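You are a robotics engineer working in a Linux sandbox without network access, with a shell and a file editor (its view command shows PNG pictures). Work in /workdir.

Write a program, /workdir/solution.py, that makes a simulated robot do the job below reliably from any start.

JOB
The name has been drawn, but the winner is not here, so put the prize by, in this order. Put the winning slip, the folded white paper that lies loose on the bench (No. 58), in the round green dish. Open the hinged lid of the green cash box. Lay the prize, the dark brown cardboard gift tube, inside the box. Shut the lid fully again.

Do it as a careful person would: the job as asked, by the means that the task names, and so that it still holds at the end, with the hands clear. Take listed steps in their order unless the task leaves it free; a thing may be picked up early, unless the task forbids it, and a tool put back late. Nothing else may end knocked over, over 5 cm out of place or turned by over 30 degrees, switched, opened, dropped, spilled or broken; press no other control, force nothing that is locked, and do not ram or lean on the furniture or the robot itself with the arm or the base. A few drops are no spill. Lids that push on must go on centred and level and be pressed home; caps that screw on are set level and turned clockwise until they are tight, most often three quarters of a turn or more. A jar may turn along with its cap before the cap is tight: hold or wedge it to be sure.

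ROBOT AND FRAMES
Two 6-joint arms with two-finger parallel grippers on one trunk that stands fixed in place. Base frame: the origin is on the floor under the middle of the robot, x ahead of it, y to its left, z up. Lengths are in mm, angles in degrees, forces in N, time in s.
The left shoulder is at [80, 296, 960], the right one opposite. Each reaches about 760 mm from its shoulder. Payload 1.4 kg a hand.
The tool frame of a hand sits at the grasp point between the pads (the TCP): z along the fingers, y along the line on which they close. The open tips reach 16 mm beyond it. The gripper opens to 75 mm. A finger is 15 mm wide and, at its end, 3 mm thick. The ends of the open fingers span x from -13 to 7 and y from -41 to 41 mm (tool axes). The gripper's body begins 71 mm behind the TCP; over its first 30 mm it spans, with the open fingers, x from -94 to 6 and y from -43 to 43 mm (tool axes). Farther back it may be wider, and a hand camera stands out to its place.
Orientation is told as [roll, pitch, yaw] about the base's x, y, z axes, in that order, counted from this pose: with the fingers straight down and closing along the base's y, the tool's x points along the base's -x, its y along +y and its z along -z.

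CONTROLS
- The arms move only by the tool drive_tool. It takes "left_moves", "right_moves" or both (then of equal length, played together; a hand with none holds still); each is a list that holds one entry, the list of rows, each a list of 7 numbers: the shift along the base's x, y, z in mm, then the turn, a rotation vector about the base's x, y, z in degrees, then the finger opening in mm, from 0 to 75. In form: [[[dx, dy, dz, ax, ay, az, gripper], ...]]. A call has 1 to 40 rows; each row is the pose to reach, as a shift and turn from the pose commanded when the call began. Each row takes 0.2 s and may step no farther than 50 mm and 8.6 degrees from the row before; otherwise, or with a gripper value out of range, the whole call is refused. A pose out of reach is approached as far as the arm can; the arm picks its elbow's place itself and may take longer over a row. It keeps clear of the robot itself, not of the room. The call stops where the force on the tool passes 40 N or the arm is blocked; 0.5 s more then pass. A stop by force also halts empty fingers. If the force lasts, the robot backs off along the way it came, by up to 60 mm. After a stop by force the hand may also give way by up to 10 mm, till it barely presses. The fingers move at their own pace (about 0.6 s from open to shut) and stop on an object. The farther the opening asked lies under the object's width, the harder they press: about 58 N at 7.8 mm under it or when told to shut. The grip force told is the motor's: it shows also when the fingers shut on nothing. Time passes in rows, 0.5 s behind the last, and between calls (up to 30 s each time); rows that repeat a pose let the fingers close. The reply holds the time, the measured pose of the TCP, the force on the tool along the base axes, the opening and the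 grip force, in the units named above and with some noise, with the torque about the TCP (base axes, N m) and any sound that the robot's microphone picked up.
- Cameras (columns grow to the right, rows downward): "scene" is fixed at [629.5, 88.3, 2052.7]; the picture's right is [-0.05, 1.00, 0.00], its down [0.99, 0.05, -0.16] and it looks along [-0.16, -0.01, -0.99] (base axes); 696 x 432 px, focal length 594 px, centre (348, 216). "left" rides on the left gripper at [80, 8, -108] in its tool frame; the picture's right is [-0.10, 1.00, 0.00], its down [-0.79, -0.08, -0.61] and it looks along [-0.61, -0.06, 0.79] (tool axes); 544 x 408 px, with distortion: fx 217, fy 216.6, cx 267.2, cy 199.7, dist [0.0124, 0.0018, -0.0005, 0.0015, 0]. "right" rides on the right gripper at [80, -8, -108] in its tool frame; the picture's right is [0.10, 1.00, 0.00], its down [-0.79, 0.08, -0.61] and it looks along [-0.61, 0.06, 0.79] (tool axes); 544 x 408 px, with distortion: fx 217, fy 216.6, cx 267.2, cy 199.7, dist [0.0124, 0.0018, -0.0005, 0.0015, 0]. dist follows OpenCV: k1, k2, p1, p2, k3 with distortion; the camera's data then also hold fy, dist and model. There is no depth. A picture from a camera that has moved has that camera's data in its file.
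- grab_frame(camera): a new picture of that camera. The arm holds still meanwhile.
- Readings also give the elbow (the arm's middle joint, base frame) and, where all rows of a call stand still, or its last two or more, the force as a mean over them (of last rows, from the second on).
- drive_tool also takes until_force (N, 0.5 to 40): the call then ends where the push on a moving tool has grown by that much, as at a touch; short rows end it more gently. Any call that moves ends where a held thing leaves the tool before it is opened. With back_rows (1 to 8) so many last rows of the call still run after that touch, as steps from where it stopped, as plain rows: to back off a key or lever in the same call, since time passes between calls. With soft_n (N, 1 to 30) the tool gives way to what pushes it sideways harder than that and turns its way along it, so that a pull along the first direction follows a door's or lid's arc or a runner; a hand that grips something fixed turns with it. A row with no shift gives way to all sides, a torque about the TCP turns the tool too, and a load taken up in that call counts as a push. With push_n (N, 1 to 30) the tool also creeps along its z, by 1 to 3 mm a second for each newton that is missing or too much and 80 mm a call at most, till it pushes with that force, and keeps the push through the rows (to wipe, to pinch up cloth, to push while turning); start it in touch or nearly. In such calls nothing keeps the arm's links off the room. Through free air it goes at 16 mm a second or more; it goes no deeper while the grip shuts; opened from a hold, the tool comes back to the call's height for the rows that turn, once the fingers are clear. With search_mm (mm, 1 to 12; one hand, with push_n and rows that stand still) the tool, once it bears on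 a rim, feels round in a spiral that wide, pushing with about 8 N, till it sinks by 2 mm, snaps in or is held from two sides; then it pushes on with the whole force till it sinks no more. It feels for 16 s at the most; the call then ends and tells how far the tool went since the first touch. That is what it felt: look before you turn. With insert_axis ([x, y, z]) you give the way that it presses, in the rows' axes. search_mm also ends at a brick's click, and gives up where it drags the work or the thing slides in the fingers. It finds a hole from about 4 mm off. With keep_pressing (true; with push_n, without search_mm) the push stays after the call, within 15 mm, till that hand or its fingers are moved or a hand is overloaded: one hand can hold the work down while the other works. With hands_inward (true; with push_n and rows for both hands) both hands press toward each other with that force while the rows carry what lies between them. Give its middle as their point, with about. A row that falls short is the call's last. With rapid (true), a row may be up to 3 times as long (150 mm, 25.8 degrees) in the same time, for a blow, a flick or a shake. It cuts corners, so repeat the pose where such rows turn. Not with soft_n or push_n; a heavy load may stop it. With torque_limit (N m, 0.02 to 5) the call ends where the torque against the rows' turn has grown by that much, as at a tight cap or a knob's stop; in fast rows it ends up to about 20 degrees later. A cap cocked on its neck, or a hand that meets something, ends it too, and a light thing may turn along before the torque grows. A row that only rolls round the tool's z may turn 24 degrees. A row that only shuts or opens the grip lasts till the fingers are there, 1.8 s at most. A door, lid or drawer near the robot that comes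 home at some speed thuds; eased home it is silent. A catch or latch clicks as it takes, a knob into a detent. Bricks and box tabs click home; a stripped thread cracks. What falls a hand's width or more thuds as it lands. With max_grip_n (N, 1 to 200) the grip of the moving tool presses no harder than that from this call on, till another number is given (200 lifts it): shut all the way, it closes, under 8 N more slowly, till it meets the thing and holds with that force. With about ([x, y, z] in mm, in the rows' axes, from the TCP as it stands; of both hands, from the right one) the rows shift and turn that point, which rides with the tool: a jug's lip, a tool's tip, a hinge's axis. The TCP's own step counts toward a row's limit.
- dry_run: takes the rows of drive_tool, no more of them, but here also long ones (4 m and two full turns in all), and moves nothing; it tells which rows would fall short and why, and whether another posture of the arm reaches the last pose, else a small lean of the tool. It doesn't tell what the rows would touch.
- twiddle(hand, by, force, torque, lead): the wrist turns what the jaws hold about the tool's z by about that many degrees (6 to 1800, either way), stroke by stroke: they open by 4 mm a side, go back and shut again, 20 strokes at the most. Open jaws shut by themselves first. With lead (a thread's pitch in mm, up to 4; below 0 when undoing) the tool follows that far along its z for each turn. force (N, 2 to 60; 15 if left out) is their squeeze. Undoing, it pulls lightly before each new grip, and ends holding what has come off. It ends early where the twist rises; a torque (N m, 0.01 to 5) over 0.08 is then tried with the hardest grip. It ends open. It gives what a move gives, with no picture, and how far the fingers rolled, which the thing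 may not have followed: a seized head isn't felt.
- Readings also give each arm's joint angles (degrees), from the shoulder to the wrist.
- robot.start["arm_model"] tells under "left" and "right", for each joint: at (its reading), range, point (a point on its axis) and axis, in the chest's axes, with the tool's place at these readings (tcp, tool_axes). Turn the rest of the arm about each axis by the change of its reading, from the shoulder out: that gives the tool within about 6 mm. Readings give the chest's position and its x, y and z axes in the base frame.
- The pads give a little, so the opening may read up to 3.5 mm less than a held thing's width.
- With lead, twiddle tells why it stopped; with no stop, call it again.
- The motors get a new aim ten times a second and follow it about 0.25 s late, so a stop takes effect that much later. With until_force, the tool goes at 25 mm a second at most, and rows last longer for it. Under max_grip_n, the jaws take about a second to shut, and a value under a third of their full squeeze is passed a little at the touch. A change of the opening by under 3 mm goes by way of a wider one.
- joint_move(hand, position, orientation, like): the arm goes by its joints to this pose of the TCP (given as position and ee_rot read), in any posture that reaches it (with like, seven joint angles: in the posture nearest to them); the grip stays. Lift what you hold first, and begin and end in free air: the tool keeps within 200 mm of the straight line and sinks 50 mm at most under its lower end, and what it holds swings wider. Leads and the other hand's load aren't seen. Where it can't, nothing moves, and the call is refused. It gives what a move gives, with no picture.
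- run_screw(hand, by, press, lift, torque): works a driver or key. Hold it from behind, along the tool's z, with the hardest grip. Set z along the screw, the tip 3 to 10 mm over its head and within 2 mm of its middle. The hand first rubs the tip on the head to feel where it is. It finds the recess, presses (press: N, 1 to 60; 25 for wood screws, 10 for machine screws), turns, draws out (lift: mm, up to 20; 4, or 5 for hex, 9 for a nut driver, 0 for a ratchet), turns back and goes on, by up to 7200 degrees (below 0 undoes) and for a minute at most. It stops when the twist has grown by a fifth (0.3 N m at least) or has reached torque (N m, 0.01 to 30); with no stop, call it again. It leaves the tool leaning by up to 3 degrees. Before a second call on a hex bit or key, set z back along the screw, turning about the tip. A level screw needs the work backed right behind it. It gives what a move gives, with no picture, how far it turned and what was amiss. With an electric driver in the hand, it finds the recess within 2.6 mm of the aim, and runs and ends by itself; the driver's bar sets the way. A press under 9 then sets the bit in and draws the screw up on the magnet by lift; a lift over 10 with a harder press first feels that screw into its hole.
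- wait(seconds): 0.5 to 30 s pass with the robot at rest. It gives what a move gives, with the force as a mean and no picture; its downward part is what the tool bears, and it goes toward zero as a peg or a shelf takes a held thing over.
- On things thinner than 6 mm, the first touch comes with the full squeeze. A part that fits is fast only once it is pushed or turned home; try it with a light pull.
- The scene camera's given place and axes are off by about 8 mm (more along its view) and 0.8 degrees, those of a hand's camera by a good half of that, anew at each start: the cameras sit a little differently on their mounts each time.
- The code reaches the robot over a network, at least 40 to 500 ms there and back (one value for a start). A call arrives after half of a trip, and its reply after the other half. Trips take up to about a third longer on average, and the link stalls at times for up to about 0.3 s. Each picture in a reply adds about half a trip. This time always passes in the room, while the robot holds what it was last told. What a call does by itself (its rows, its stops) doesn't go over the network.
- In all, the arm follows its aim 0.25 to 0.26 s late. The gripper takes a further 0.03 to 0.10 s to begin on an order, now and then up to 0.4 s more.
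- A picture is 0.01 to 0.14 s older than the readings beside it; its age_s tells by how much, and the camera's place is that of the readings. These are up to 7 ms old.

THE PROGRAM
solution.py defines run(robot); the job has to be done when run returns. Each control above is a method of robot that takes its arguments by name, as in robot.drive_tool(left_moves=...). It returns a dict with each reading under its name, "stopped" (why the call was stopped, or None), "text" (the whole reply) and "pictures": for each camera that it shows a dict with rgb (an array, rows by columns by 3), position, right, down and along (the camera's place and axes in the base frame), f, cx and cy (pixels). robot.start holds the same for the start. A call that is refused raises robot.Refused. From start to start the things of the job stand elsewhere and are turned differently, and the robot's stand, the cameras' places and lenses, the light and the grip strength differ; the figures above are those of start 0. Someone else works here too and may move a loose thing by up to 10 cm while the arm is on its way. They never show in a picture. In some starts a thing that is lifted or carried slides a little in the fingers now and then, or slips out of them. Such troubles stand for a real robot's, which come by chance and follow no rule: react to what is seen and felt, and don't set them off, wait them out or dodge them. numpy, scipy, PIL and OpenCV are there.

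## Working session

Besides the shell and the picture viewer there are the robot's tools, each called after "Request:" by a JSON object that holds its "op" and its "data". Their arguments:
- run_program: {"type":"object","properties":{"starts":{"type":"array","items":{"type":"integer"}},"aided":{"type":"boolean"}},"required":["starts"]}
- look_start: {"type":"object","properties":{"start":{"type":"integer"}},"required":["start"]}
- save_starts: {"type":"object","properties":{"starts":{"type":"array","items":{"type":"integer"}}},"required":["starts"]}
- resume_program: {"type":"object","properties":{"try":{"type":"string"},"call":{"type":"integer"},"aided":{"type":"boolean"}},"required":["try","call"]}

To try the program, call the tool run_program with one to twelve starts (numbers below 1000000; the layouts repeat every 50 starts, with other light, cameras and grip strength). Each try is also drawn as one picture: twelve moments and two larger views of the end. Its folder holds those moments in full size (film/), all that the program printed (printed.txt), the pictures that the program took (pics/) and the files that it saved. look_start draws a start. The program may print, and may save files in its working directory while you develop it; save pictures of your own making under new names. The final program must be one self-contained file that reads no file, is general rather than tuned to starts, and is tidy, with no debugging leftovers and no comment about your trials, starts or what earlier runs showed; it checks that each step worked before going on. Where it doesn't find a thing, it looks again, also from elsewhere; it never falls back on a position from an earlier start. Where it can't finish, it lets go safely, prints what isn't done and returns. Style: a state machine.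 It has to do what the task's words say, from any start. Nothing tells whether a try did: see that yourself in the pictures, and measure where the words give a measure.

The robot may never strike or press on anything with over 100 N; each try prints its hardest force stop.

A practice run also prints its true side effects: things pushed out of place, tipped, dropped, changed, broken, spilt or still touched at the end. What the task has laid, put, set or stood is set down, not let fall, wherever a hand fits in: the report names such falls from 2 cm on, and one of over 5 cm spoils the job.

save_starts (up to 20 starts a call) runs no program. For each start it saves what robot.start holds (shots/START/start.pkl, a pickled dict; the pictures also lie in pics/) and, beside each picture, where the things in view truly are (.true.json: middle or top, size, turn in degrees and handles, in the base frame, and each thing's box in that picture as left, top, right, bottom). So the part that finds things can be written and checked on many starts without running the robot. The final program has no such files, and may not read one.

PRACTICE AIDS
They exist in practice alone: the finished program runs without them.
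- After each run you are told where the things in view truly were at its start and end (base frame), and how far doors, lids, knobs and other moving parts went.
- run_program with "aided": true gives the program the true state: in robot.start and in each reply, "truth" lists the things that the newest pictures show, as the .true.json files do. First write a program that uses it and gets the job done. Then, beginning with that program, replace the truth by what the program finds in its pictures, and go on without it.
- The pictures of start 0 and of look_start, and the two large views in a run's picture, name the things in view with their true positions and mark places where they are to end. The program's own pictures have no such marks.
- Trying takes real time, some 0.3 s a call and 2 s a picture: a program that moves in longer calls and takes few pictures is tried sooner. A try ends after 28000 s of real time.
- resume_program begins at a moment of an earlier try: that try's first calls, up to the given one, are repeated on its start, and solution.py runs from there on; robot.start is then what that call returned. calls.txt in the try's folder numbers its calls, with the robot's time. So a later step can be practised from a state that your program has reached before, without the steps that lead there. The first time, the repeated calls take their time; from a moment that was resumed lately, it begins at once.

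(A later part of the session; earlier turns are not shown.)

View /tmp/m.png

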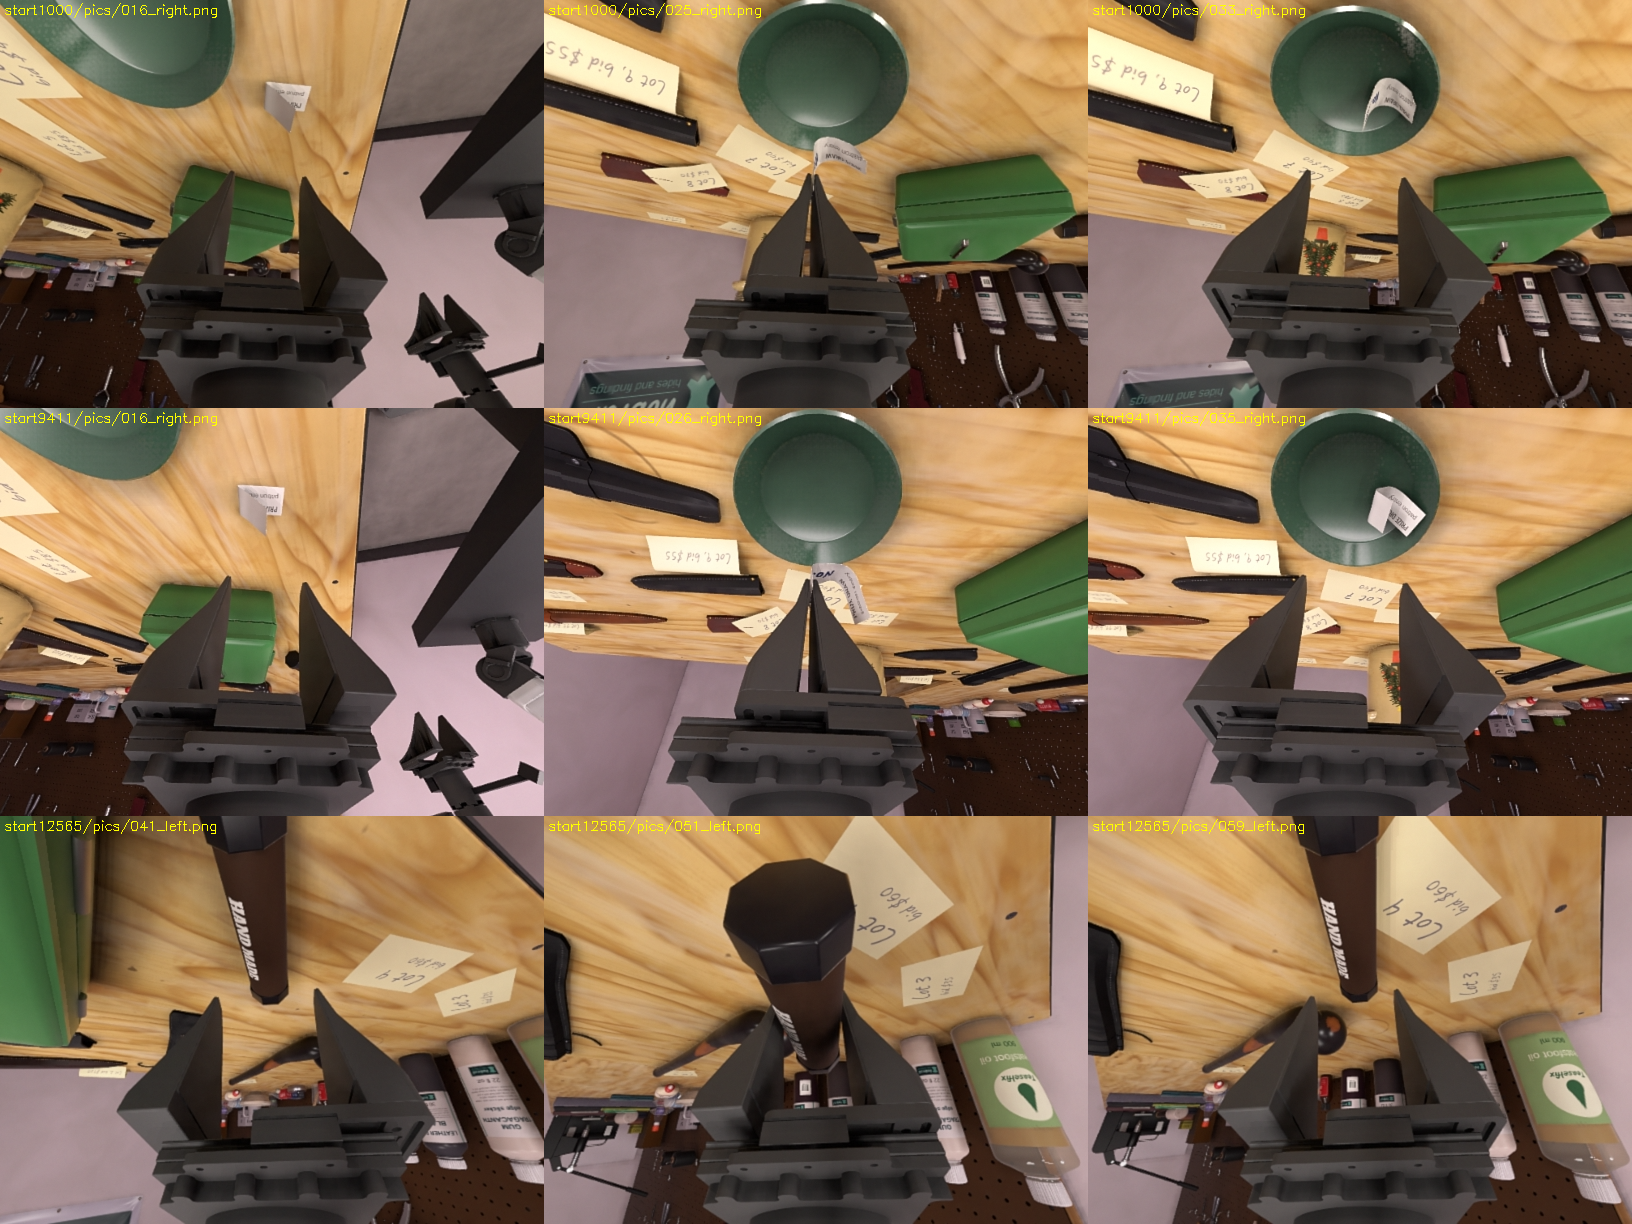

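Request:
{"op": "run_program", "data": {"starts": [13616,24718,35819,46920,57022,68123,79225,80326,91428,102529,213632,324733]}}

```text
start 13616: the program ran to its end; ended at 348 s after 130 calls; force stops 0; side effects: none; picture: runs/031_start13616/film.png
truly, at the start (base frame, mm): entry slip middle [482.0, -80.0, 918.0], its own corners [[458.0, -85.0, 910.0], [470.0, -90.0, 939.0], [479.0, -65.0, 939.0], [467.0, -61.0, 910.0]], 61% lying open; green dish middle [576.0, -132.0, 922.0], turned -88.0 degrees; cash box lid middle [561.0, 260.0, 986.0], turned to -0.0 degrees (shut 0.0, open 105.0); gift tube middle [421.0, 204.0, 930.0], turned 96.0 degrees; cash box middle [559.0, 260.0, 936.0], turned 87.0 degrees; narrow sheath middle [555.0, -354.0, 919.0], turned -99.0 degrees; yellow note middle [646.0, -324.0, 919.0], its own corners [[611.0, -278.0, 910.0], [620.0, -377.0, 910.0], [681.0, -372.0, 910.0], [672.0, -272.0, 910.0]], 94% lying open; yellow note middle [500.0, 550.0, 910.0], its own corners [[454.0, 595.0, 910.0], [472.0, 492.0, 910.0], [547.0, 505.0, 910.0], [528.0, 608.0, 910.0]], 100% lying open; short sheath middle [703.0, -349.0, 918.0], turned 99.0 degrees; yellow note middle [696.0, -176.0, 910.0], its own corners [[668.0, -118.0, 910.0], [650.0, -221.0, 910.0], [724.0, -234.0, 910.0], [743.0, -131.0, 911.0]], 100% lying open; curved sheath middle [524.0, -630.0, 926.0], turned -79.0 degrees
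truly, at the end (base frame, mm): entry slip middle [580.0, -139.0, 923.0], its own corners [[560.0, -125.0, 914.0], [567.0, -141.0, 946.0], [590.0, -129.0, 945.0], [583.0, -114.0, 914.0]], 62% lying open; green dish middle [576.0, -132.0, 922.0], turned -88.0 degrees; cash box lid middle [558.0, 252.0, 986.0], turned to -0.0 degrees (shut 0.0, open 105.0); yellow note middle [500.0, 550.0, 910.0], its own corners [[454.0, 595.0, 910.0], [472.0, 492.0, 910.0], [547.0, 505.0, 910.0], [528.0, 608.0, 910.0]], 100% lying open; narrow sheath middle [555.0, -354.0, 919.0], turned -99.0 degrees; curved sheath middle [524.0, -630.0, 926.0], turned -79.0 degrees; yellow note middle [500.0, 700.0, 910.0], its own corners [[484.0, 761.0, 910.0], [446.0, 668.0, 910.0], [517.0, 639.0, 910.0], [554.0, 732.0, 910.0]], 100% lying open; cash box middle [556.0, 253.0, 936.0], turned 88.0 degrees
truly, parts that move: cash box lid turns from 0 (shut) to 105 (open) degrees: -0 at the start, -0 to 105 on the way, -0 at the end
Done: the slip is in the dish and the tube is shut in the box.

start 24718: the program ran to its end; ended at 259 s after 97 calls; force stops 0; side effects: none; picture: runs/031_start24718/film.png
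truly, at the start (base frame, mm): entry slip middle [432.0, -80.0, 918.0], its own corners [[408.0, -85.0, 910.0], [420.0, -90.0, 939.0], [429.0, -65.0, 939.0], [417.0, -61.0, 910.0]], 61% lying open; green dish middle [483.0, -185.0, 922.0], turned 73.0 degrees; cash box lid middle [529.0, 172.0, 986.0], turned to -0.0 degrees (shut 0.0, open 105.0); gift tube middle [367.0, 238.0, 930.0], turned -93.0 degrees; narrow sheath middle [505.0, -354.0, 919.0], turned -99.0 degrees; yellow note middle [450.0, 550.0, 910.0], its own corners [[404.0, 595.0, 910.0], [422.0, 492.0, 910.0], [497.0, 505.0, 910.0], [478.0, 608.0, 910.0]], 100% lying open; yellow note middle [596.0, -324.0, 919.0], its own corners [[561.0, -278.0, 910.0], [570.0, -377.0, 910.0], [631.0, -372.0, 910.0], [622.0, -272.0, 910.0]], 94% lying open; yellow note middle [450.0, 700.0, 910.0], its own corners [[434.0, 761.0, 910.0], [396.0, 668.0, 910.0], [467.0, 639.0, 910.0], [504.0, 732.0, 910.0]], 100% lying open; yellow note middle [646.0, -176.0, 910.0], its own corners [[618.0, -118.0, 910.0], [600.0, -221.0, 910.0], [674.0, -234.0, 910.0], [693.0, -131.0, 911.0]], 100% lying open; short sheath middle [653.0, -349.0, 918.0], turned 99.0 degrees; cash box middle [527.0, 172.0, 936.0], turned 90.0 degrees; curved sheath middle [474.0, -630.0, 926.0], turned -79.0 degrees; yellow note middle [710.0, -87.0, 910.0], its own corners [[683.0, -35.0, 910.0], [687.0, -140.0, 910.0], [738.0, -139.0, 911.0], [734.0, -34.0, 910.0]], 100% lying open
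truly, at the end (base frame, mm): entry slip middle [486.0, -171.0, 923.0], its own corners [[473.0, -147.0, 914.0], [473.0, -178.0, 948.0], [499.0, -178.0, 948.0], [499.0, -147.0, 914.0]], 64% lying open; green dish middle [483.0, -185.0, 922.0], turned 73.0 degrees; cash box lid middle [529.0, 172.0, 986.0], turned to -0.0 degrees (shut 0.0, open 105.0); gift tube middle [526.0, 168.0, 934.0], turned -67.0 degrees; cash box top [527.0, 172.0, 914.0], turned 89.0 degrees; yellow note middle [450.0, 550.0, 910.0], its own corners [[404.0, 595.0, 910.0], [422.0, 492.0, 910.0], [497.0, 505.0, 910.0], [478.0, 608.0, 910.0]], 100% lying open; narrow sheath middle [505.0, -354.0, 919.0], turned -99.0 degrees; curved sheath middle [474.0, -630.0, 926.0], turned -79.0 degrees; yellow note middle [596.0, -324.0, 919.0], its own corners [[561.0, -278.0, 910.0], [570.0, -377.0, 910.0], [631.0, -372.0, 910.0], [622.0, -272.0, 910.0]], 94% lying open
truly, parts that move: cash box lid turns from 0 (shut) to 105 (open) degrees: -0 at the start, -0 to 105 on the way, -0 at the end
Done: the slip is in the dish and the tube is shut in the box.

start 35819: the program ran to its end; ended at 193 s after 78 calls; force stops 0; side effects: none; picture: runs/031_start35819/film.png
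truly, at the start (base frame, mm): entry slip middle [382.0, -30.0, 918.0], its own corners [[358.0, -35.0, 910.0], [370.0, -40.0, 939.0], [379.0, -15.0, 939.0], [367.0, -11.0, 910.0]], 61% lying open; green dish middle [438.0, -138.0, 922.0], turned 99.0 degrees; cash box lid middle [544.0, 171.0, 986.0], turned to -0.0 degrees (shut 0.0, open 105.0); gift tube middle [372.0, 463.0, 930.0], turned -126.0 degrees; curved sheath middle [424.0, -580.0, 926.0], turned -79.0 degrees; cash box middle [542.0, 171.0, 936.0], turned 85.0 degrees; narrow sheath middle [455.0, -304.0, 919.0], turned -99.0 degrees; yellow note middle [400.0, 600.0, 910.0], its own corners [[354.0, 645.0, 910.0], [372.0, 542.0, 910.0], [447.0, 555.0, 910.0], [428.0, 658.0, 910.0]], 100% lying open; yellow note middle [546.0, -274.0, 919.0], its own corners [[511.0, -228.0, 910.0], [520.0, -327.0, 910.0], [581.0, -322.0, 910.0], [572.0, -222.0, 910.0]], 94% lying open; russet sheath middle [595.0, -534.0, 919.0], turned -90.0 degrees; short sheath middle [603.0, -299.0, 918.0], turned 99.0 degrees
truly, at the end (base frame, mm): entry slip middle [424.0, -122.0, 925.0], its own corners [[395.0, -118.0, 914.0], [418.0, -132.0, 950.0], [434.0, -112.0, 950.0], [410.0, -97.0, 914.0]], 64% lying open; green dish middle [438.0, -138.0, 922.0], turned 99.0 degrees; cash box lid middle [544.0, 170.0, 986.0], turned to -0.0 degrees (shut 0.0, open 105.0); gift tube middle [543.0, 172.0, 934.0], turned 100.0 degrees; cash box top [542.0, 171.0, 914.0], turned 84.0 degrees; yellow note middle [400.0, 600.0, 910.0], its own corners [[354.0, 645.0, 910.0], [372.0, 542.0, 910.0], [447.0, 555.0, 910.0], [428.0, 658.0, 910.0]], 100% lying open; curved sheath middle [424.0, -580.0, 926.0], turned -79.0 degrees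; narrow sheath middle [455.0, -304.0, 919.0], turned -99.0 degrees; yellow note middle [400.0, 750.0, 910.0], its own corners [[384.0, 811.0, 910.0], [346.0, 718.0, 910.0], [417.0, 689.0, 910.0], [454.0, 782.0, 910.0]], 100% lying open; yellow note middle [546.0, -274.0, 919.0], its own corners [[511.0, -228.0, 910.0], [520.0, -327.0, 910.0], [581.0, -322.0, 910.0], [572.0, -222.0, 910.0]], 94% lying open; russet sheath middle [595.0, -534.0, 919.0], turned -90.0 degrees
truly, parts that move: cash box lid turns from 0 (shut) to 105 (open) degrees: -0 at the start, -0 to 105 on the way, -0 at the end
Done: the slip is in the dish and the tube is shut in the box.

start 46920: the program ran to its end; ended at 193 s after 77 calls; force stops 0; side effects: none; picture: runs/031_start46920/film.png
truly, at the start (base frame, mm): entry slip middle [432.0, -80.0, 918.0], its own corners [[408.0, -85.0, 910.0], [420.0, -90.0, 939.0], [429.0, -65.0, 939.0], [417.0, -61.0, 910.0]], 61% lying open; green dish middle [502.0, -196.0, 922.0], turned 96.0 degrees; cash box lid middle [592.0, 151.0, 986.0], turned to -0.0 degrees (shut 0.0, open 105.0); gift tube middle [412.0, 378.0, 930.0], turned 78.0 degrees; narrow sheath middle [505.0, -354.0, 919.0], turned -99.0 degrees; yellow note middle [450.0, 550.0, 910.0], its own corners [[404.0, 595.0, 910.0], [422.0, 492.0, 910.0], [497.0, 505.0, 910.0], [478.0, 608.0, 910.0]], 100% lying open; yellow note middle [596.0, -324.0, 919.0], its own corners [[561.0, -278.0, 910.0], [570.0, -377.0, 910.0], [631.0, -372.0, 910.0], [622.0, -272.0, 910.0]], 94% lying open; yellow note middle [450.0, 700.0, 910.0], its own corners [[434.0, 761.0, 910.0], [396.0, 668.0, 910.0], [467.0, 639.0, 910.0], [504.0, 732.0, 910.0]], 100%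 lying open; yellow note middle [646.0, -176.0, 910.0], its own corners [[618.0, -118.0, 910.0], [600.0, -221.0, 910.0], [674.0, -234.0, 910.0], [693.0, -131.0, 911.0]], 100% lying open; short sheath middle [653.0, -349.0, 918.0], turned 99.0 degrees; yellow note middle [710.0, -87.0, 910.0], its own corners [[683.0, -35.0, 910.0], [687.0, -140.0, 910.0], [738.0, -139.0, 911.0], [734.0, -34.0, 910.0]], 100% lying open; curved sheath middle [474.0, -630.0, 926.0], turned -79.0 degrees
truly, at the end (base frame, mm): entry slip middle [502.0, -194.0, 923.0], its own corners [[482.0, -178.0, 914.0], [490.0, -201.0, 948.0], [514.0, -191.0, 948.0], [506.0, -169.0, 914.0]], 62% lying open; green dish middle [502.0, -196.0, 922.0], turned 96.0 degrees; cash box lid middle [592.0, 151.0, 986.0], turned to -0.0 degrees (shut 0.0, open 105.0); yellow note middle [450.0, 550.0, 910.0], its own corners [[404.0, 595.0, 910.0], [422.0, 492.0, 910.0], [497.0, 505.0, 910.0], [478.0, 608.0, 910.0]], 100% lying open; narrow sheath middle [505.0, -354.0, 919.0], turned -99.0 degrees; curved sheath middle [474.0, -630.0, 926.0], turned -79.0 degrees
truly, parts that move: cash box lid turns from 0 (shut) to 105 (open) degrees: -0 at the start, -0 to 105 on the way, -0 at the end
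Done: the slip is in the dish and the tube is shut in the box.

start 57022: the program ran to its end; ended at 218 s after 77 calls; force stops 0; side effects: none; picture: runs/031_start57022/film.png
truly, at the start (base frame, mm): entry slip middle [432.0, -80.0, 918.0], its own corners [[408.0, -85.0, 910.0], [420.0, -90.0, 939.0], [429.0, -65.0, 939.0], [417.0, -61.0, 910.0]], 61% lying open; green dish middle [406.0, -197.0, 922.0], turned -94.0 degrees; cash box lid middle [579.0, 117.0, 986.0], turned to -0.0 degrees (shut 0.0, open 105.0); gift tube middle [457.0, 409.0, 930.0], turned -18.0 degrees; cash box top [577.0, 116.0, 914.0], turned 118.0 degrees; narrow sheath middle [505.0, -354.0, 919.0], turned -99.0 degrees; cash box middle [577.0, 116.0, 936.0], turned 118.0 degrees; yellow note middle [596.0, -324.0, 919.0], its own corners [[561.0, -278.0, 910.0], [570.0, -377.0, 910.0], [631.0, -372.0, 910.0], [622.0, -272.0, 910.0]], 94% lying open; curved sheath middle [474.0, -630.0, 926.0], turned -79.0 degrees; yellow note middle [450.0, 550.0, 910.0], its own corners [[404.0, 595.0, 910.0], [422.0, 492.0, 910.0], [497.0, 505.0, 910.0], [478.0, 608.0, 910.0]], 100% lying open; short sheath middle [653.0, -349.0, 918.0], turned 99.0 degrees; yellow note middle [646.0, -176.0, 910.0], its own corners [[618.0, -118.0, 910.0], [600.0, -221.0, 910.0], [674.0, -234.0, 910.0], [693.0, -131.0, 911.0]], 100% lying open; russet sheath middle [645.0, -584.0, 919.0], turned -90.0 degrees
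truly, at the end (base frame, mm): entry slip middle [403.0, -193.0, 924.0], its own corners [[377.0, -191.0, 914.0], [400.0, -206.0, 949.0], [412.0, -183.0, 949.0], [391.0, -169.0, 914.0]], 63% lying open; green dish middle [406.0, -197.0, 922.0], turned -94.0 degrees; cash box lid middle [579.0, 117.0, 986.0], turned to -0.0 degrees (shut 0.0, open 105.0); yellow note middle [450.0, 550.0, 910.0], its own corners [[404.0, 595.0, 910.0], [422.0, 492.0, 910.0], [497.0, 505.0, 910.0], [478.0, 608.0, 910.0]], 100% lying open; narrow sheath middle [505.0, -354.0, 919.0], turned -99.0 degrees; curved sheath middle [474.0, -630.0, 926.0], turned -79.0 degrees
truly, parts that move: cash box lid turns from 0 (shut) to 105 (open) degrees: -0 at the start, -0 to 105 on the way, -0 at the end
Done: the slip is in the dish and the tube is shut in the box.

start 68123: the program ran to its end; ended at 187 s after 86 calls; force stops 0; side effects: none; picture: runs/031_start68123/film.png
truly, at the start (base frame, mm): entry slip middle [482.0, -80.0, 918.0], its own corners [[458.0, -85.0, 910.0], [470.0, -90.0, 939.0], [479.0, -65.0, 939.0], [467.0, -61.0, 910.0]], 61% lying open; green dish middle [573.0, -160.0, 922.0], turned 90.0 degrees; cash box lid middle [510.0, 78.0, 986.0], turned to -0.0 degrees (shut 0.0, open 105.0); gift tube middle [521.0, 416.0, 930.0], turned -43.0 degrees; narrow sheath middle [555.0, -354.0, 919.0], turned -99.0 degrees; cash box middle [510.0, 80.0, 936.0], turned -10.0 degrees; yellow note middle [500.0, 550.0, 910.0], its own corners [[454.0, 595.0, 910.0], [472.0, 492.0, 910.0], [547.0, 505.0, 910.0], [528.0, 608.0, 910.0]], 100% lying open; yellow note middle [646.0, -324.0, 919.0], its own corners [[611.0, -278.0, 910.0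], [620.0, -377.0, 910.0], [681.0, -372.0, 910.0], [672.0, -272.0, 910.0]], 94% lying open; short sheath middle [703.0, -349.0, 918.0], turned 99.0 degrees; yellow note middle [696.0, -176.0, 910.0], its own corners [[668.0, -118.0, 910.0], [650.0, -221.0, 910.0], [724.0, -234.0, 910.0], [743.0, -131.0, 911.0]], 100% lying open; curved sheath middle [524.0, -630.0, 926.0], turned -79.0 degrees; yellow note middle [500.0, 700.0, 910.0], its own corners [[484.0, 761.0, 910.0], [446.0, 668.0, 910.0], [517.0, 639.0, 910.0], [554.0, 732.0, 910.0]], 100% lying open
truly, at the end (base frame, mm): entry slip middle [569.0, -156.0, 923.0], its own corners [[551.0, -136.0, 914.0], [558.0, -164.0, 949.0], [583.0, -158.0, 949.0], [577.0, -130.0, 914.0]], 61% lying open; green dish middle [573.0, -160.0, 922.0], turned 90.0 degrees; cash box lid middle [509.0, 81.0, 986.0], turned to -0.0 degrees (shut 0.0, open 105.0); yellow note middle [500.0, 550.0, 910.0], its own corners [[454.0, 595.0, 910.0], [472.0, 492.0, 910.0], [547.0, 505.0, 910.0], [528.0, 608.0, 910.0]], 100% lying open; narrow sheath middle [555.0, -354.0, 919.0], turned -99.0 degrees; curved sheath middle [524.0, -630.0, 926.0], turned -79.0 degrees; yellow note middle [500.0, 700.0, 910.0], its own corners [[484.0, 761.0, 910.0], [446.0, 668.0, 910.0], [517.0, 639.0, 910.0], [554.0, 732.0, 910.0]], 100% lying open
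truly, parts that move: cash box lid turns from 0 (shut) to 105 (open) degrees: -0 at the start, -0 to 105 on the way, -0 at the end
Done: the slip is in the dish and the tube is shut in the box.

start 79225: the program ran to its end; ended at 211 s after 77 calls; force stops 0; side effects: none; picture: runs/031_start79225/film.png
truly, at the start (base frame, mm): entry slip middle [482.0, -30.0, 918.0], its own corners [[458.0, -35.0, 910.0], [470.0, -40.0, 939.0], [479.0, -15.0, 939.0], [467.0, -11.0, 910.0]], 61% lying open; green dish middle [565.0, -131.0, 922.0], turned -8.0 degrees; cash box lid middle [521.0, 119.0, 986.0], turned to -0.0 degrees (shut 0.0, open 105.0); gift tube middle [540.0, 417.0, 930.0], turned 86.0 degrees; narrow sheath middle [555.0, -304.0, 919.0], turned -99.0 degrees; cash box middle [521.0, 121.0, 936.0], turned 7.0 degrees; yellow note middle [646.0, -274.0, 919.0], its own corners [[611.0, -228.0, 910.0], [620.0, -327.0, 910.0], [681.0, -322.0, 910.0], [672.0, -222.0, 910.0]], 94% lying open; yellow note middle [500.0, 600.0, 910.0], its own corners [[454.0, 645.0, 910.0], [472.0, 542.0, 910.0], [547.0, 555.0, 910.0], [528.0, 658.0, 910.0]], 100% lying open; curved sheath middle [524.0, -580.0, 926.0], turned -79.0 degrees; short sheath middle [703.0, -299.0, 918.0], turned 99.0 degrees; yellow note middle [696.0, -126.0, 910.0], its own corners [[668.0, -68.0, 910.0], [650.0, -171.0, 910.0], [724.0, -184.0, 910.0], [743.0, -81.0, 911.0]], 100% lying open
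truly, at the end (base frame, mm): entry slip middle [563.0, -120.0, 925.0], its own corners [[551.0, -96.0, 914.0], [555.0, -126.0, 953.0], [580.0, -122.0, 948.0], [576.0, -97.0, 920.0]], 62% lying open; green dish middle [565.0, -131.0, 922.0], turned -8.0 degrees; cash box lid middle [521.0, 119.0, 986.0], turned to -0.0 degrees (shut 0.0, open 105.0); yellow note middle [500.0, 600.0, 910.0], its own corners [[454.0, 645.0, 910.0], [472.0, 542.0, 910.0], [547.0, 555.0, 910.0], [528.0, 658.0, 910.0]], 100% lying open; curved sheath middle [524.0, -580.0, 926.0], turned -79.0 degrees; narrow sheath middle [555.0, -304.0, 919.0], turned -99.0 degrees
truly, parts that move: cash box lid turns from 0 (shut) to 105 (open) degrees: -0 at the start, -0 to 105 on the way, -0 at the end
Done: the slip is in the dish and the tube is shut in the box.

start 80326: the program ran to its end; ended at 225 s after 78 calls; force stops 0; side effects: none; picture: runs/031_start80326/film.png
truly, at the start (base frame, mm): entry slip middle [382.0, -30.0, 918.0], its own corners [[358.0, -35.0, 910.0], [370.0, -40.0, 939.0], [379.0, -15.0, 939.0], [367.0, -11.0, 910.0]], 61% lying open; green dish middle [427.0, -131.0, 922.0], turned -77.0 degrees; cash box lid middle [530.0, 187.0, 986.0], turned to -0.0 degrees (shut 0.0, open 105.0); gift tube middle [345.0, 400.0, 930.0], turned 88.0 degrees; curved sheath middle [424.0, -580.0, 926.0], turned -79.0 degrees; cash box middle [528.0, 188.0, 936.0], turned 71.0 degrees; narrow sheath middle [455.0, -304.0, 919.0], turned -99.0 degrees; yellow note middle [400.0, 600.0, 910.0], its own corners [[354.0, 645.0, 910.0], [372.0, 542.0, 910.0], [447.0, 555.0, 910.0], [428.0, 658.0, 910.0]], 100% lying open; yellow note middle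 [546.0, -274.0, 919.0], its own corners [[511.0, -228.0, 910.0], [520.0, -327.0, 910.0], [581.0, -322.0, 910.0], [572.0, -222.0, 910.0]], 94% lying open; russet sheath middle [595.0, -534.0, 919.0], turned -90.0 degrees; short sheath middle [603.0, -299.0, 918.0], turned 99.0 degrees
truly, at the end (base frame, mm): entry slip middle [429.0, -127.0, 923.0], its own corners [[414.0, -107.0, 914.0], [416.0, -125.0, 946.0], [442.0, -122.0, 946.0], [440.0, -104.0, 914.0]], 61% lying open; green dish middle [427.0, -131.0, 922.0], turned -77.0 degrees; cash box lid middle [527.0, 186.0, 986.0], turned to -0.0 degrees (shut 0.0, open 105.0); gift tube middle [531.0, 185.0, 934.0], turned 57.0 degrees; cash box top [525.0, 187.0, 914.0], turned 72.0 degrees; curved sheath middle [424.0, -580.0, 926.0], turned -79.0 degrees; narrow sheath middle [455.0, -304.0, 919.0], turned -99.0 degrees; yellow note middle [546.0, -274.0, 919.0], its own corners [[511.0, -228.0, 910.0], [520.0, -327.0, 910.0], [581.0, -322.0, 910.0], [572.0, -222.0, 910.0]], 94% lying open; russet sheath middle [595.0, -534.0, 919.0], turned -90.0 degrees
truly, parts that move: cash box lid turns from 0 (shut) to 105 (open) degrees: -0 at the start, -0 to 105 on the way, -0 at the end
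Done: the slip is in the dish and the tube is shut in the box.

start 91428: the program ran to its end; ended at 215 s after 78 calls; force stops 0; side effects: none; picture: runs/031_start91428/film.png
truly, at the start (base frame, mm): entry slip middle [382.0, -130.0, 918.0], its own corners [[358.0, -135.0, 910.0], [370.0, -140.0, 939.0], [379.0, -115.0, 939.0], [367.0, -111.0, 910.0]], 61% lying open; green dish middle [369.0, -232.0, 922.0], turned 167.0 degrees; cash box lid middle [574.0, 134.0, 986.0], turned to -0.0 degrees (shut 0.0, open 105.0); gift tube middle [479.0, 296.0, 930.0], turned 8.0 degrees; yellow note middle [400.0, 500.0, 910.0], its own corners [[354.0, 545.0, 910.0], [372.0, 442.0, 910.0], [447.0, 455.0, 910.0], [428.0, 558.0, 910.0]], 100% lying open; narrow sheath middle [455.0, -404.0, 919.0], turned -99.0 degrees; curved sheath middle [424.0, -680.0, 926.0], turned -79.0 degrees; cash box middle [574.0, 132.0, 936.0], turned 171.0 degrees; yellow note middle [546.0, -374.0, 919.0], its own corners [[511.0, -328.0, 910.0], [520.0, -427.0, 910.0], [581.0, -422.0, 910.0], [572.0, -322.0, 910.0]], 94% lying open; yellow note middle [400.0, 650.0, 910.0], its own corners [[384.0, 711.0, 910.0], [346.0, 618.0, 910.0], [417.0, 589.0, 910.0], [454.0, 682.0, 910.0]], 100% lying open; short sheath middle [603.0, -399.0, 918.0], turned 99.0 degrees; russet sheath middle [595.0, -634.0, 919.0], turned -90.0 degrees
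truly, at the end (base frame, mm): entry slip middle [377.0, -214.0, 922.0], its own corners [[358.0, -229.0, 914.0], [370.0, -227.0, 942.0], [368.0, -202.0, 942.0], [356.0, -203.0, 914.0]], 61% lying open; green dish middle [369.0, -232.0, 922.0], turned 167.0 degrees; cash box lid middle [574.0, 134.0, 986.0], turned to -0.0 degrees (shut 0.0, open 105.0); yellow note middle [400.0, 500.0, 910.0], its own corners [[354.0, 545.0, 910.0], [372.0, 442.0, 910.0], [447.0, 455.0, 910.0], [428.0, 558.0, 910.0]], 100% lying open; narrow sheath middle [455.0, -404.0, 919.0], turned -99.0 degrees; curved sheath middle [424.0, -680.0, 926.0], turned -79.0 degrees; yellow note middle [546.0, -374.0, 919.0], its own corners [[511.0, -328.0, 910.0], [520.0, -427.0, 910.0], [581.0, -422.0, 910.0], [572.0, -322.0, 910.0]], 94% lying open
truly, parts that move: cash box lid turns from 0 (shut) to 105 (open) degrees: -0 at the start, -0 to 105 on the way, -0 at the end
Done: the slip is in the dish and the tube is shut in the box.

start 102529: the program ran to its end; ended at 191 s after 77 calls; force stops 0; side effects: none; picture: runs/031_start102529/film.png
truly, at the start (base frame, mm): entry slip middle [382.0, -130.0, 918.0], its own corners [[358.0, -135.0, 910.0], [370.0, -140.0, 939.0], [379.0, -115.0, 939.0], [367.0, -111.0, 910.0]], 61% lying open; green dish middle [394.0, -232.0, 922.0], turned -76.0 degrees; cash box lid middle [590.0, 68.0, 986.0], turned to -0.0 degrees (shut 0.0, open 105.0); gift tube middle [453.0, 346.0, 930.0], turned -82.0 degrees; narrow sheath middle [455.0, -404.0, 919.0], turned -99.0 degrees; yellow note middle [400.0, 500.0, 910.0], its own corners [[354.0, 545.0, 910.0], [372.0, 442.0, 910.0], [447.0, 455.0, 910.0],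 [428.0, 558.0, 910.0]], 100% lying open; curved sheath middle [424.0, -680.0, 926.0], turned -79.0 degrees; yellow note middle [546.0, -374.0, 919.0], its own corners [[511.0, -328.0, 910.0], [520.0, -427.0, 910.0], [581.0, -422.0, 910.0], [572.0, -322.0, 910.0]], 94% lying open; cash box middle [589.0, 70.0, 936.0], turned 13.0 degrees; yellow note middle [400.0, 650.0, 910.0], its own corners [[384.0, 711.0, 910.0], [346.0, 618.0, 910.0], [417.0, 589.0, 910.0], [454.0, 682.0, 910.0]], 100% lying open; short sheath middle [603.0, -399.0, 918.0], turned 99.0 degrees; russet sheath middle [595.0, -634.0, 919.0], turned -90.0 degrees; yellow note middle [596.0, -226.0, 910.0], its own corners [[568.0, -168.0, 910.0], [550.0, -271.0, 910.0], [624.0, -284.0, 910.0], [643.0, -181.0, 911.0]], 100% lying open
truly, at the end (base frame, mm): entry slip middle [399.0, -224.0, 924.0], its own corners [[378.0, -206.0, 914.0], [387.0, -229.0, 949.0], [412.0, -220.0, 949.0], [403.0, -197.0, 914.0]], 62% lying open; green dish middle [394.0, -232.0, 922.0], turned -76.0 degrees; cash box lid middle [589.0, 68.0, 986.0], turned to -0.0 degrees (shut 0.0, open 105.0); yellow note middle [400.0, 500.0, 910.0], its own corners [[354.0, 545.0, 910.0], [372.0, 442.0, 910.0], [447.0, 455.0, 910.0], [428.0, 558.0, 910.0]], 100% lying open; narrow sheath middle [455.0, -404.0, 919.0], turned -99.0 degrees; yellow note middle [400.0, 650.0, 910.0], its own corners [[384.0, 711.0, 910.0], [346.0, 618.0, 910.0], [417.0, 589.0, 910.0], [454.0, 682.0, 910.0]], 100% lying open; curved sheath middle [424.0, -680.0, 926.0], turned -79.0 degrees; yellow note middle [546.0, -374.0, 919.0], its own corners [[511.0, -328.0, 910.0], [520.0, -427.0, 910.0], [581.0, -422.0, 910.0], [572.0, -322.0, 910.0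]], 94% lying open; short sheath middle [603.0, -399.0, 918.0], turned 99.0 degrees
truly, parts that move: cash box lid turns from 0 (shut) to 105 (open) degrees: -0 at the start, -0 to 105 on the way, -0 at the end
Done: the slip is in the dish and the tube is shut in the box.

start 213632: the program ran to its end; ended at 196 s after 78 calls; force stops 0; side effects: none; picture: runs/031_start213632/film.png
truly, at the start (base frame, mm): entry slip middle [432.0, -80.0, 918.0], its own corners [[408.0, -85.0, 910.0], [420.0, -90.0, 939.0], [429.0, -65.0, 939.0], [417.0, -61.0, 910.0]], 61% lying open; green dish middle [523.0, -185.0, 922.0], turned -86.0 degrees; cash box lid middle [622.0, 139.0, 986.0], turned to -0.0 degrees (shut 0.0, open 105.0); gift tube middle [397.0, 339.0, 930.0], turned -111.0 degrees; narrow sheath middle [505.0, -354.0, 919.0], turned -99.0 degrees; yellow note middle [450.0, 550.0, 910.0], its own corners [[404.0, 595.0, 910.0], [422.0, 492.0, 910.0], [497.0, 505.0, 910.0], [478.0, 608.0, 910.0]], 100% lying open; yellow note middle [596.0, -324.0, 919.0], its own corners [[561.0, -278.0, 910.0], [570.0, -377.0, 910.0], [631.0, -372.0, 910.0], [622.0, -272.0, 910.0]], 94% lying open; yellow note middle [450.0, 700.0, 910.0], its own corners [[434.0, 761.0, 910.0], [396.0, 668.0, 910.0], [467.0, 639.0, 910.0], [504.0, 732.0, 910.0]], 100% lying open; yellow note middle [646.0, -176.0, 910.0], its own corners [[618.0, -118.0, 910.0], [600.0, -221.0, 910.0], [674.0, -234.0, 910.0], [693.0, -131.0, 911.0]], 100% lying open; short sheath middle [653.0, -349.0, 918.0], turned 99.0 degrees; curved sheath middle [474.0, -630.0, 926.0], turned -79.0 degrees; yellow note middle [710.0, -87.0, 910.0], its own corners [[683.0,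 -35.0, 910.0], [687.0, -140.0, 910.0], [738.0, -139.0, 911.0], [734.0, -34.0, 910.0]], 100% lying open
truly, at the end (base frame, mm): entry slip middle [525.0, -175.0, 923.0], its own corners [[510.0, -153.0, 914.0], [512.0, -179.0, 949.0], [538.0, -175.0, 949.0], [536.0, -151.0, 914.0]], 57% lying open; green dish middle [523.0, -185.0, 922.0], turned -86.0 degrees; cash box lid middle [619.0, 140.0, 986.0], turned to -0.0 degrees (shut 0.0, open 105.0); yellow note middle [450.0, 550.0, 910.0], its own corners [[404.0, 595.0, 910.0], [422.0, 492.0, 910.0], [497.0, 505.0, 910.0], [478.0, 608.0, 910.0]], 100% lying open; narrow sheath middle [505.0, -354.0, 919.0], turned -99.0 degrees; curved sheath middle [474.0, -630.0, 926.0], turned -79.0 degrees; yellow note middle [596.0, -324.0, 919.0], its own corners [[561.0, -278.0, 910.0], [570.0, -377.0, 910.0], [631.0, -372.0, 910.0], [622.0, -272.0, 910.0]], 94% lying open
truly, parts that move: cash box lid turns from 0 (shut) to 105 (open) degrees: -0 at the start, -0 to 105 on the way, -0 at the end
Done: the slip is in the dish and the tube is shut in the box.

start 324733: the program ran to its end; ended at 209 s after 79 calls; force stops 0; side effects: none; picture: runs/031_start324733/film.png
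truly, at the start (base frame, mm): entry slip middle [482.0, -130.0, 918.0], its own corners [[458.0, -135.0, 910.0], [470.0, -140.0, 939.0], [479.0, -115.0, 939.0], [467.0, -111.0, 910.0]], 61% lying open; green dish middle [536.0, -219.0, 922.0], turned 175.0 degrees; cash box lid middle [673.0, 61.0, 986.0], turned to -0.0 degrees (shut 0.0, open 105.0); gift tube middle [453.0, 353.0, 930.0], turned 87.0 degrees; narrow sheath middle [555.0, -404.0, 919.0], turned -99.0 degrees; yellow note middle [500.0, 500.0, 910.0], its own corners [[454.0, 545.0, 910.0], [472.0, 442.0, 910.0], [547.0, 455.0, 910.0], [528.0, 558.0, 910.0]], 100% lying open; yellow note middle [646.0, -374.0, 919.0], its own corners [[611.0, -328.0, 910.0], [620.0, -427.0, 910.0], [681.0, -422.0, 910.0], [672.0, -322.0, 910.0]], 94% lying open; yellow note middle [696.0, -226.0, 910.0], its own corners [[668.0, -168.0, 910.0], [650.0, -271.0, 910.0], [724.0, -284.0, 910.0], [743.0, -181.0, 911.0]], 100% lying open; yellow note middle [500.0, 650.0, 910.0], its own corners [[484.0, 711.0, 910.0], [446.0, 618.0, 910.0], [517.0, 589.0, 910.0], [554.0, 682.0, 910.0]], 100% lying open; short sheath middle [703.0, -399.0, 918.0], turned 99.0 degrees; cash box middle [672.0, 59.0, 936.0], turned 166.0 degrees
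truly, at the end (base frame, mm): entry slip middle [534.0, -216.0, 922.0], its own corners [[510.0, -222.0, 914.0], [523.0, -226.0, 943.0], [531.0, -201.0, 943.0], [518.0, -197.0, 914.0]], 60% lying open; green dish middle [536.0, -219.0, 922.0], turned 175.0 degrees; cash box lid middle [672.0, 60.0, 986.0], turned to -0.0 degrees (shut 0.0, open 105.0); yellow note middle [500.0, 500.0, 910.0], its own corners [[454.0, 545.0, 910.0], [472.0, 442.0, 910.0], [547.0, 455.0, 910.0], [528.0, 558.0, 910.0]], 100% lying open; narrow sheath middle [555.0, -404.0, 919.0], turned -99.0 degrees; yellow note middle [500.0, 650.0, 910.0], its own corners [[484.0, 711.0, 910.0], [446.0, 618.0, 910.0], [517.0, 589.0, 910.0], [554.0, 682.0, 910.0]], 100% lying open
truly, parts that move: cash box lid turns from 0 (shut) to 105 (open) degrees: -0 at the start, -0 to 105 on the way, -0 at the end
Done: the slip is in the dish and the tube is shut in the box.
```

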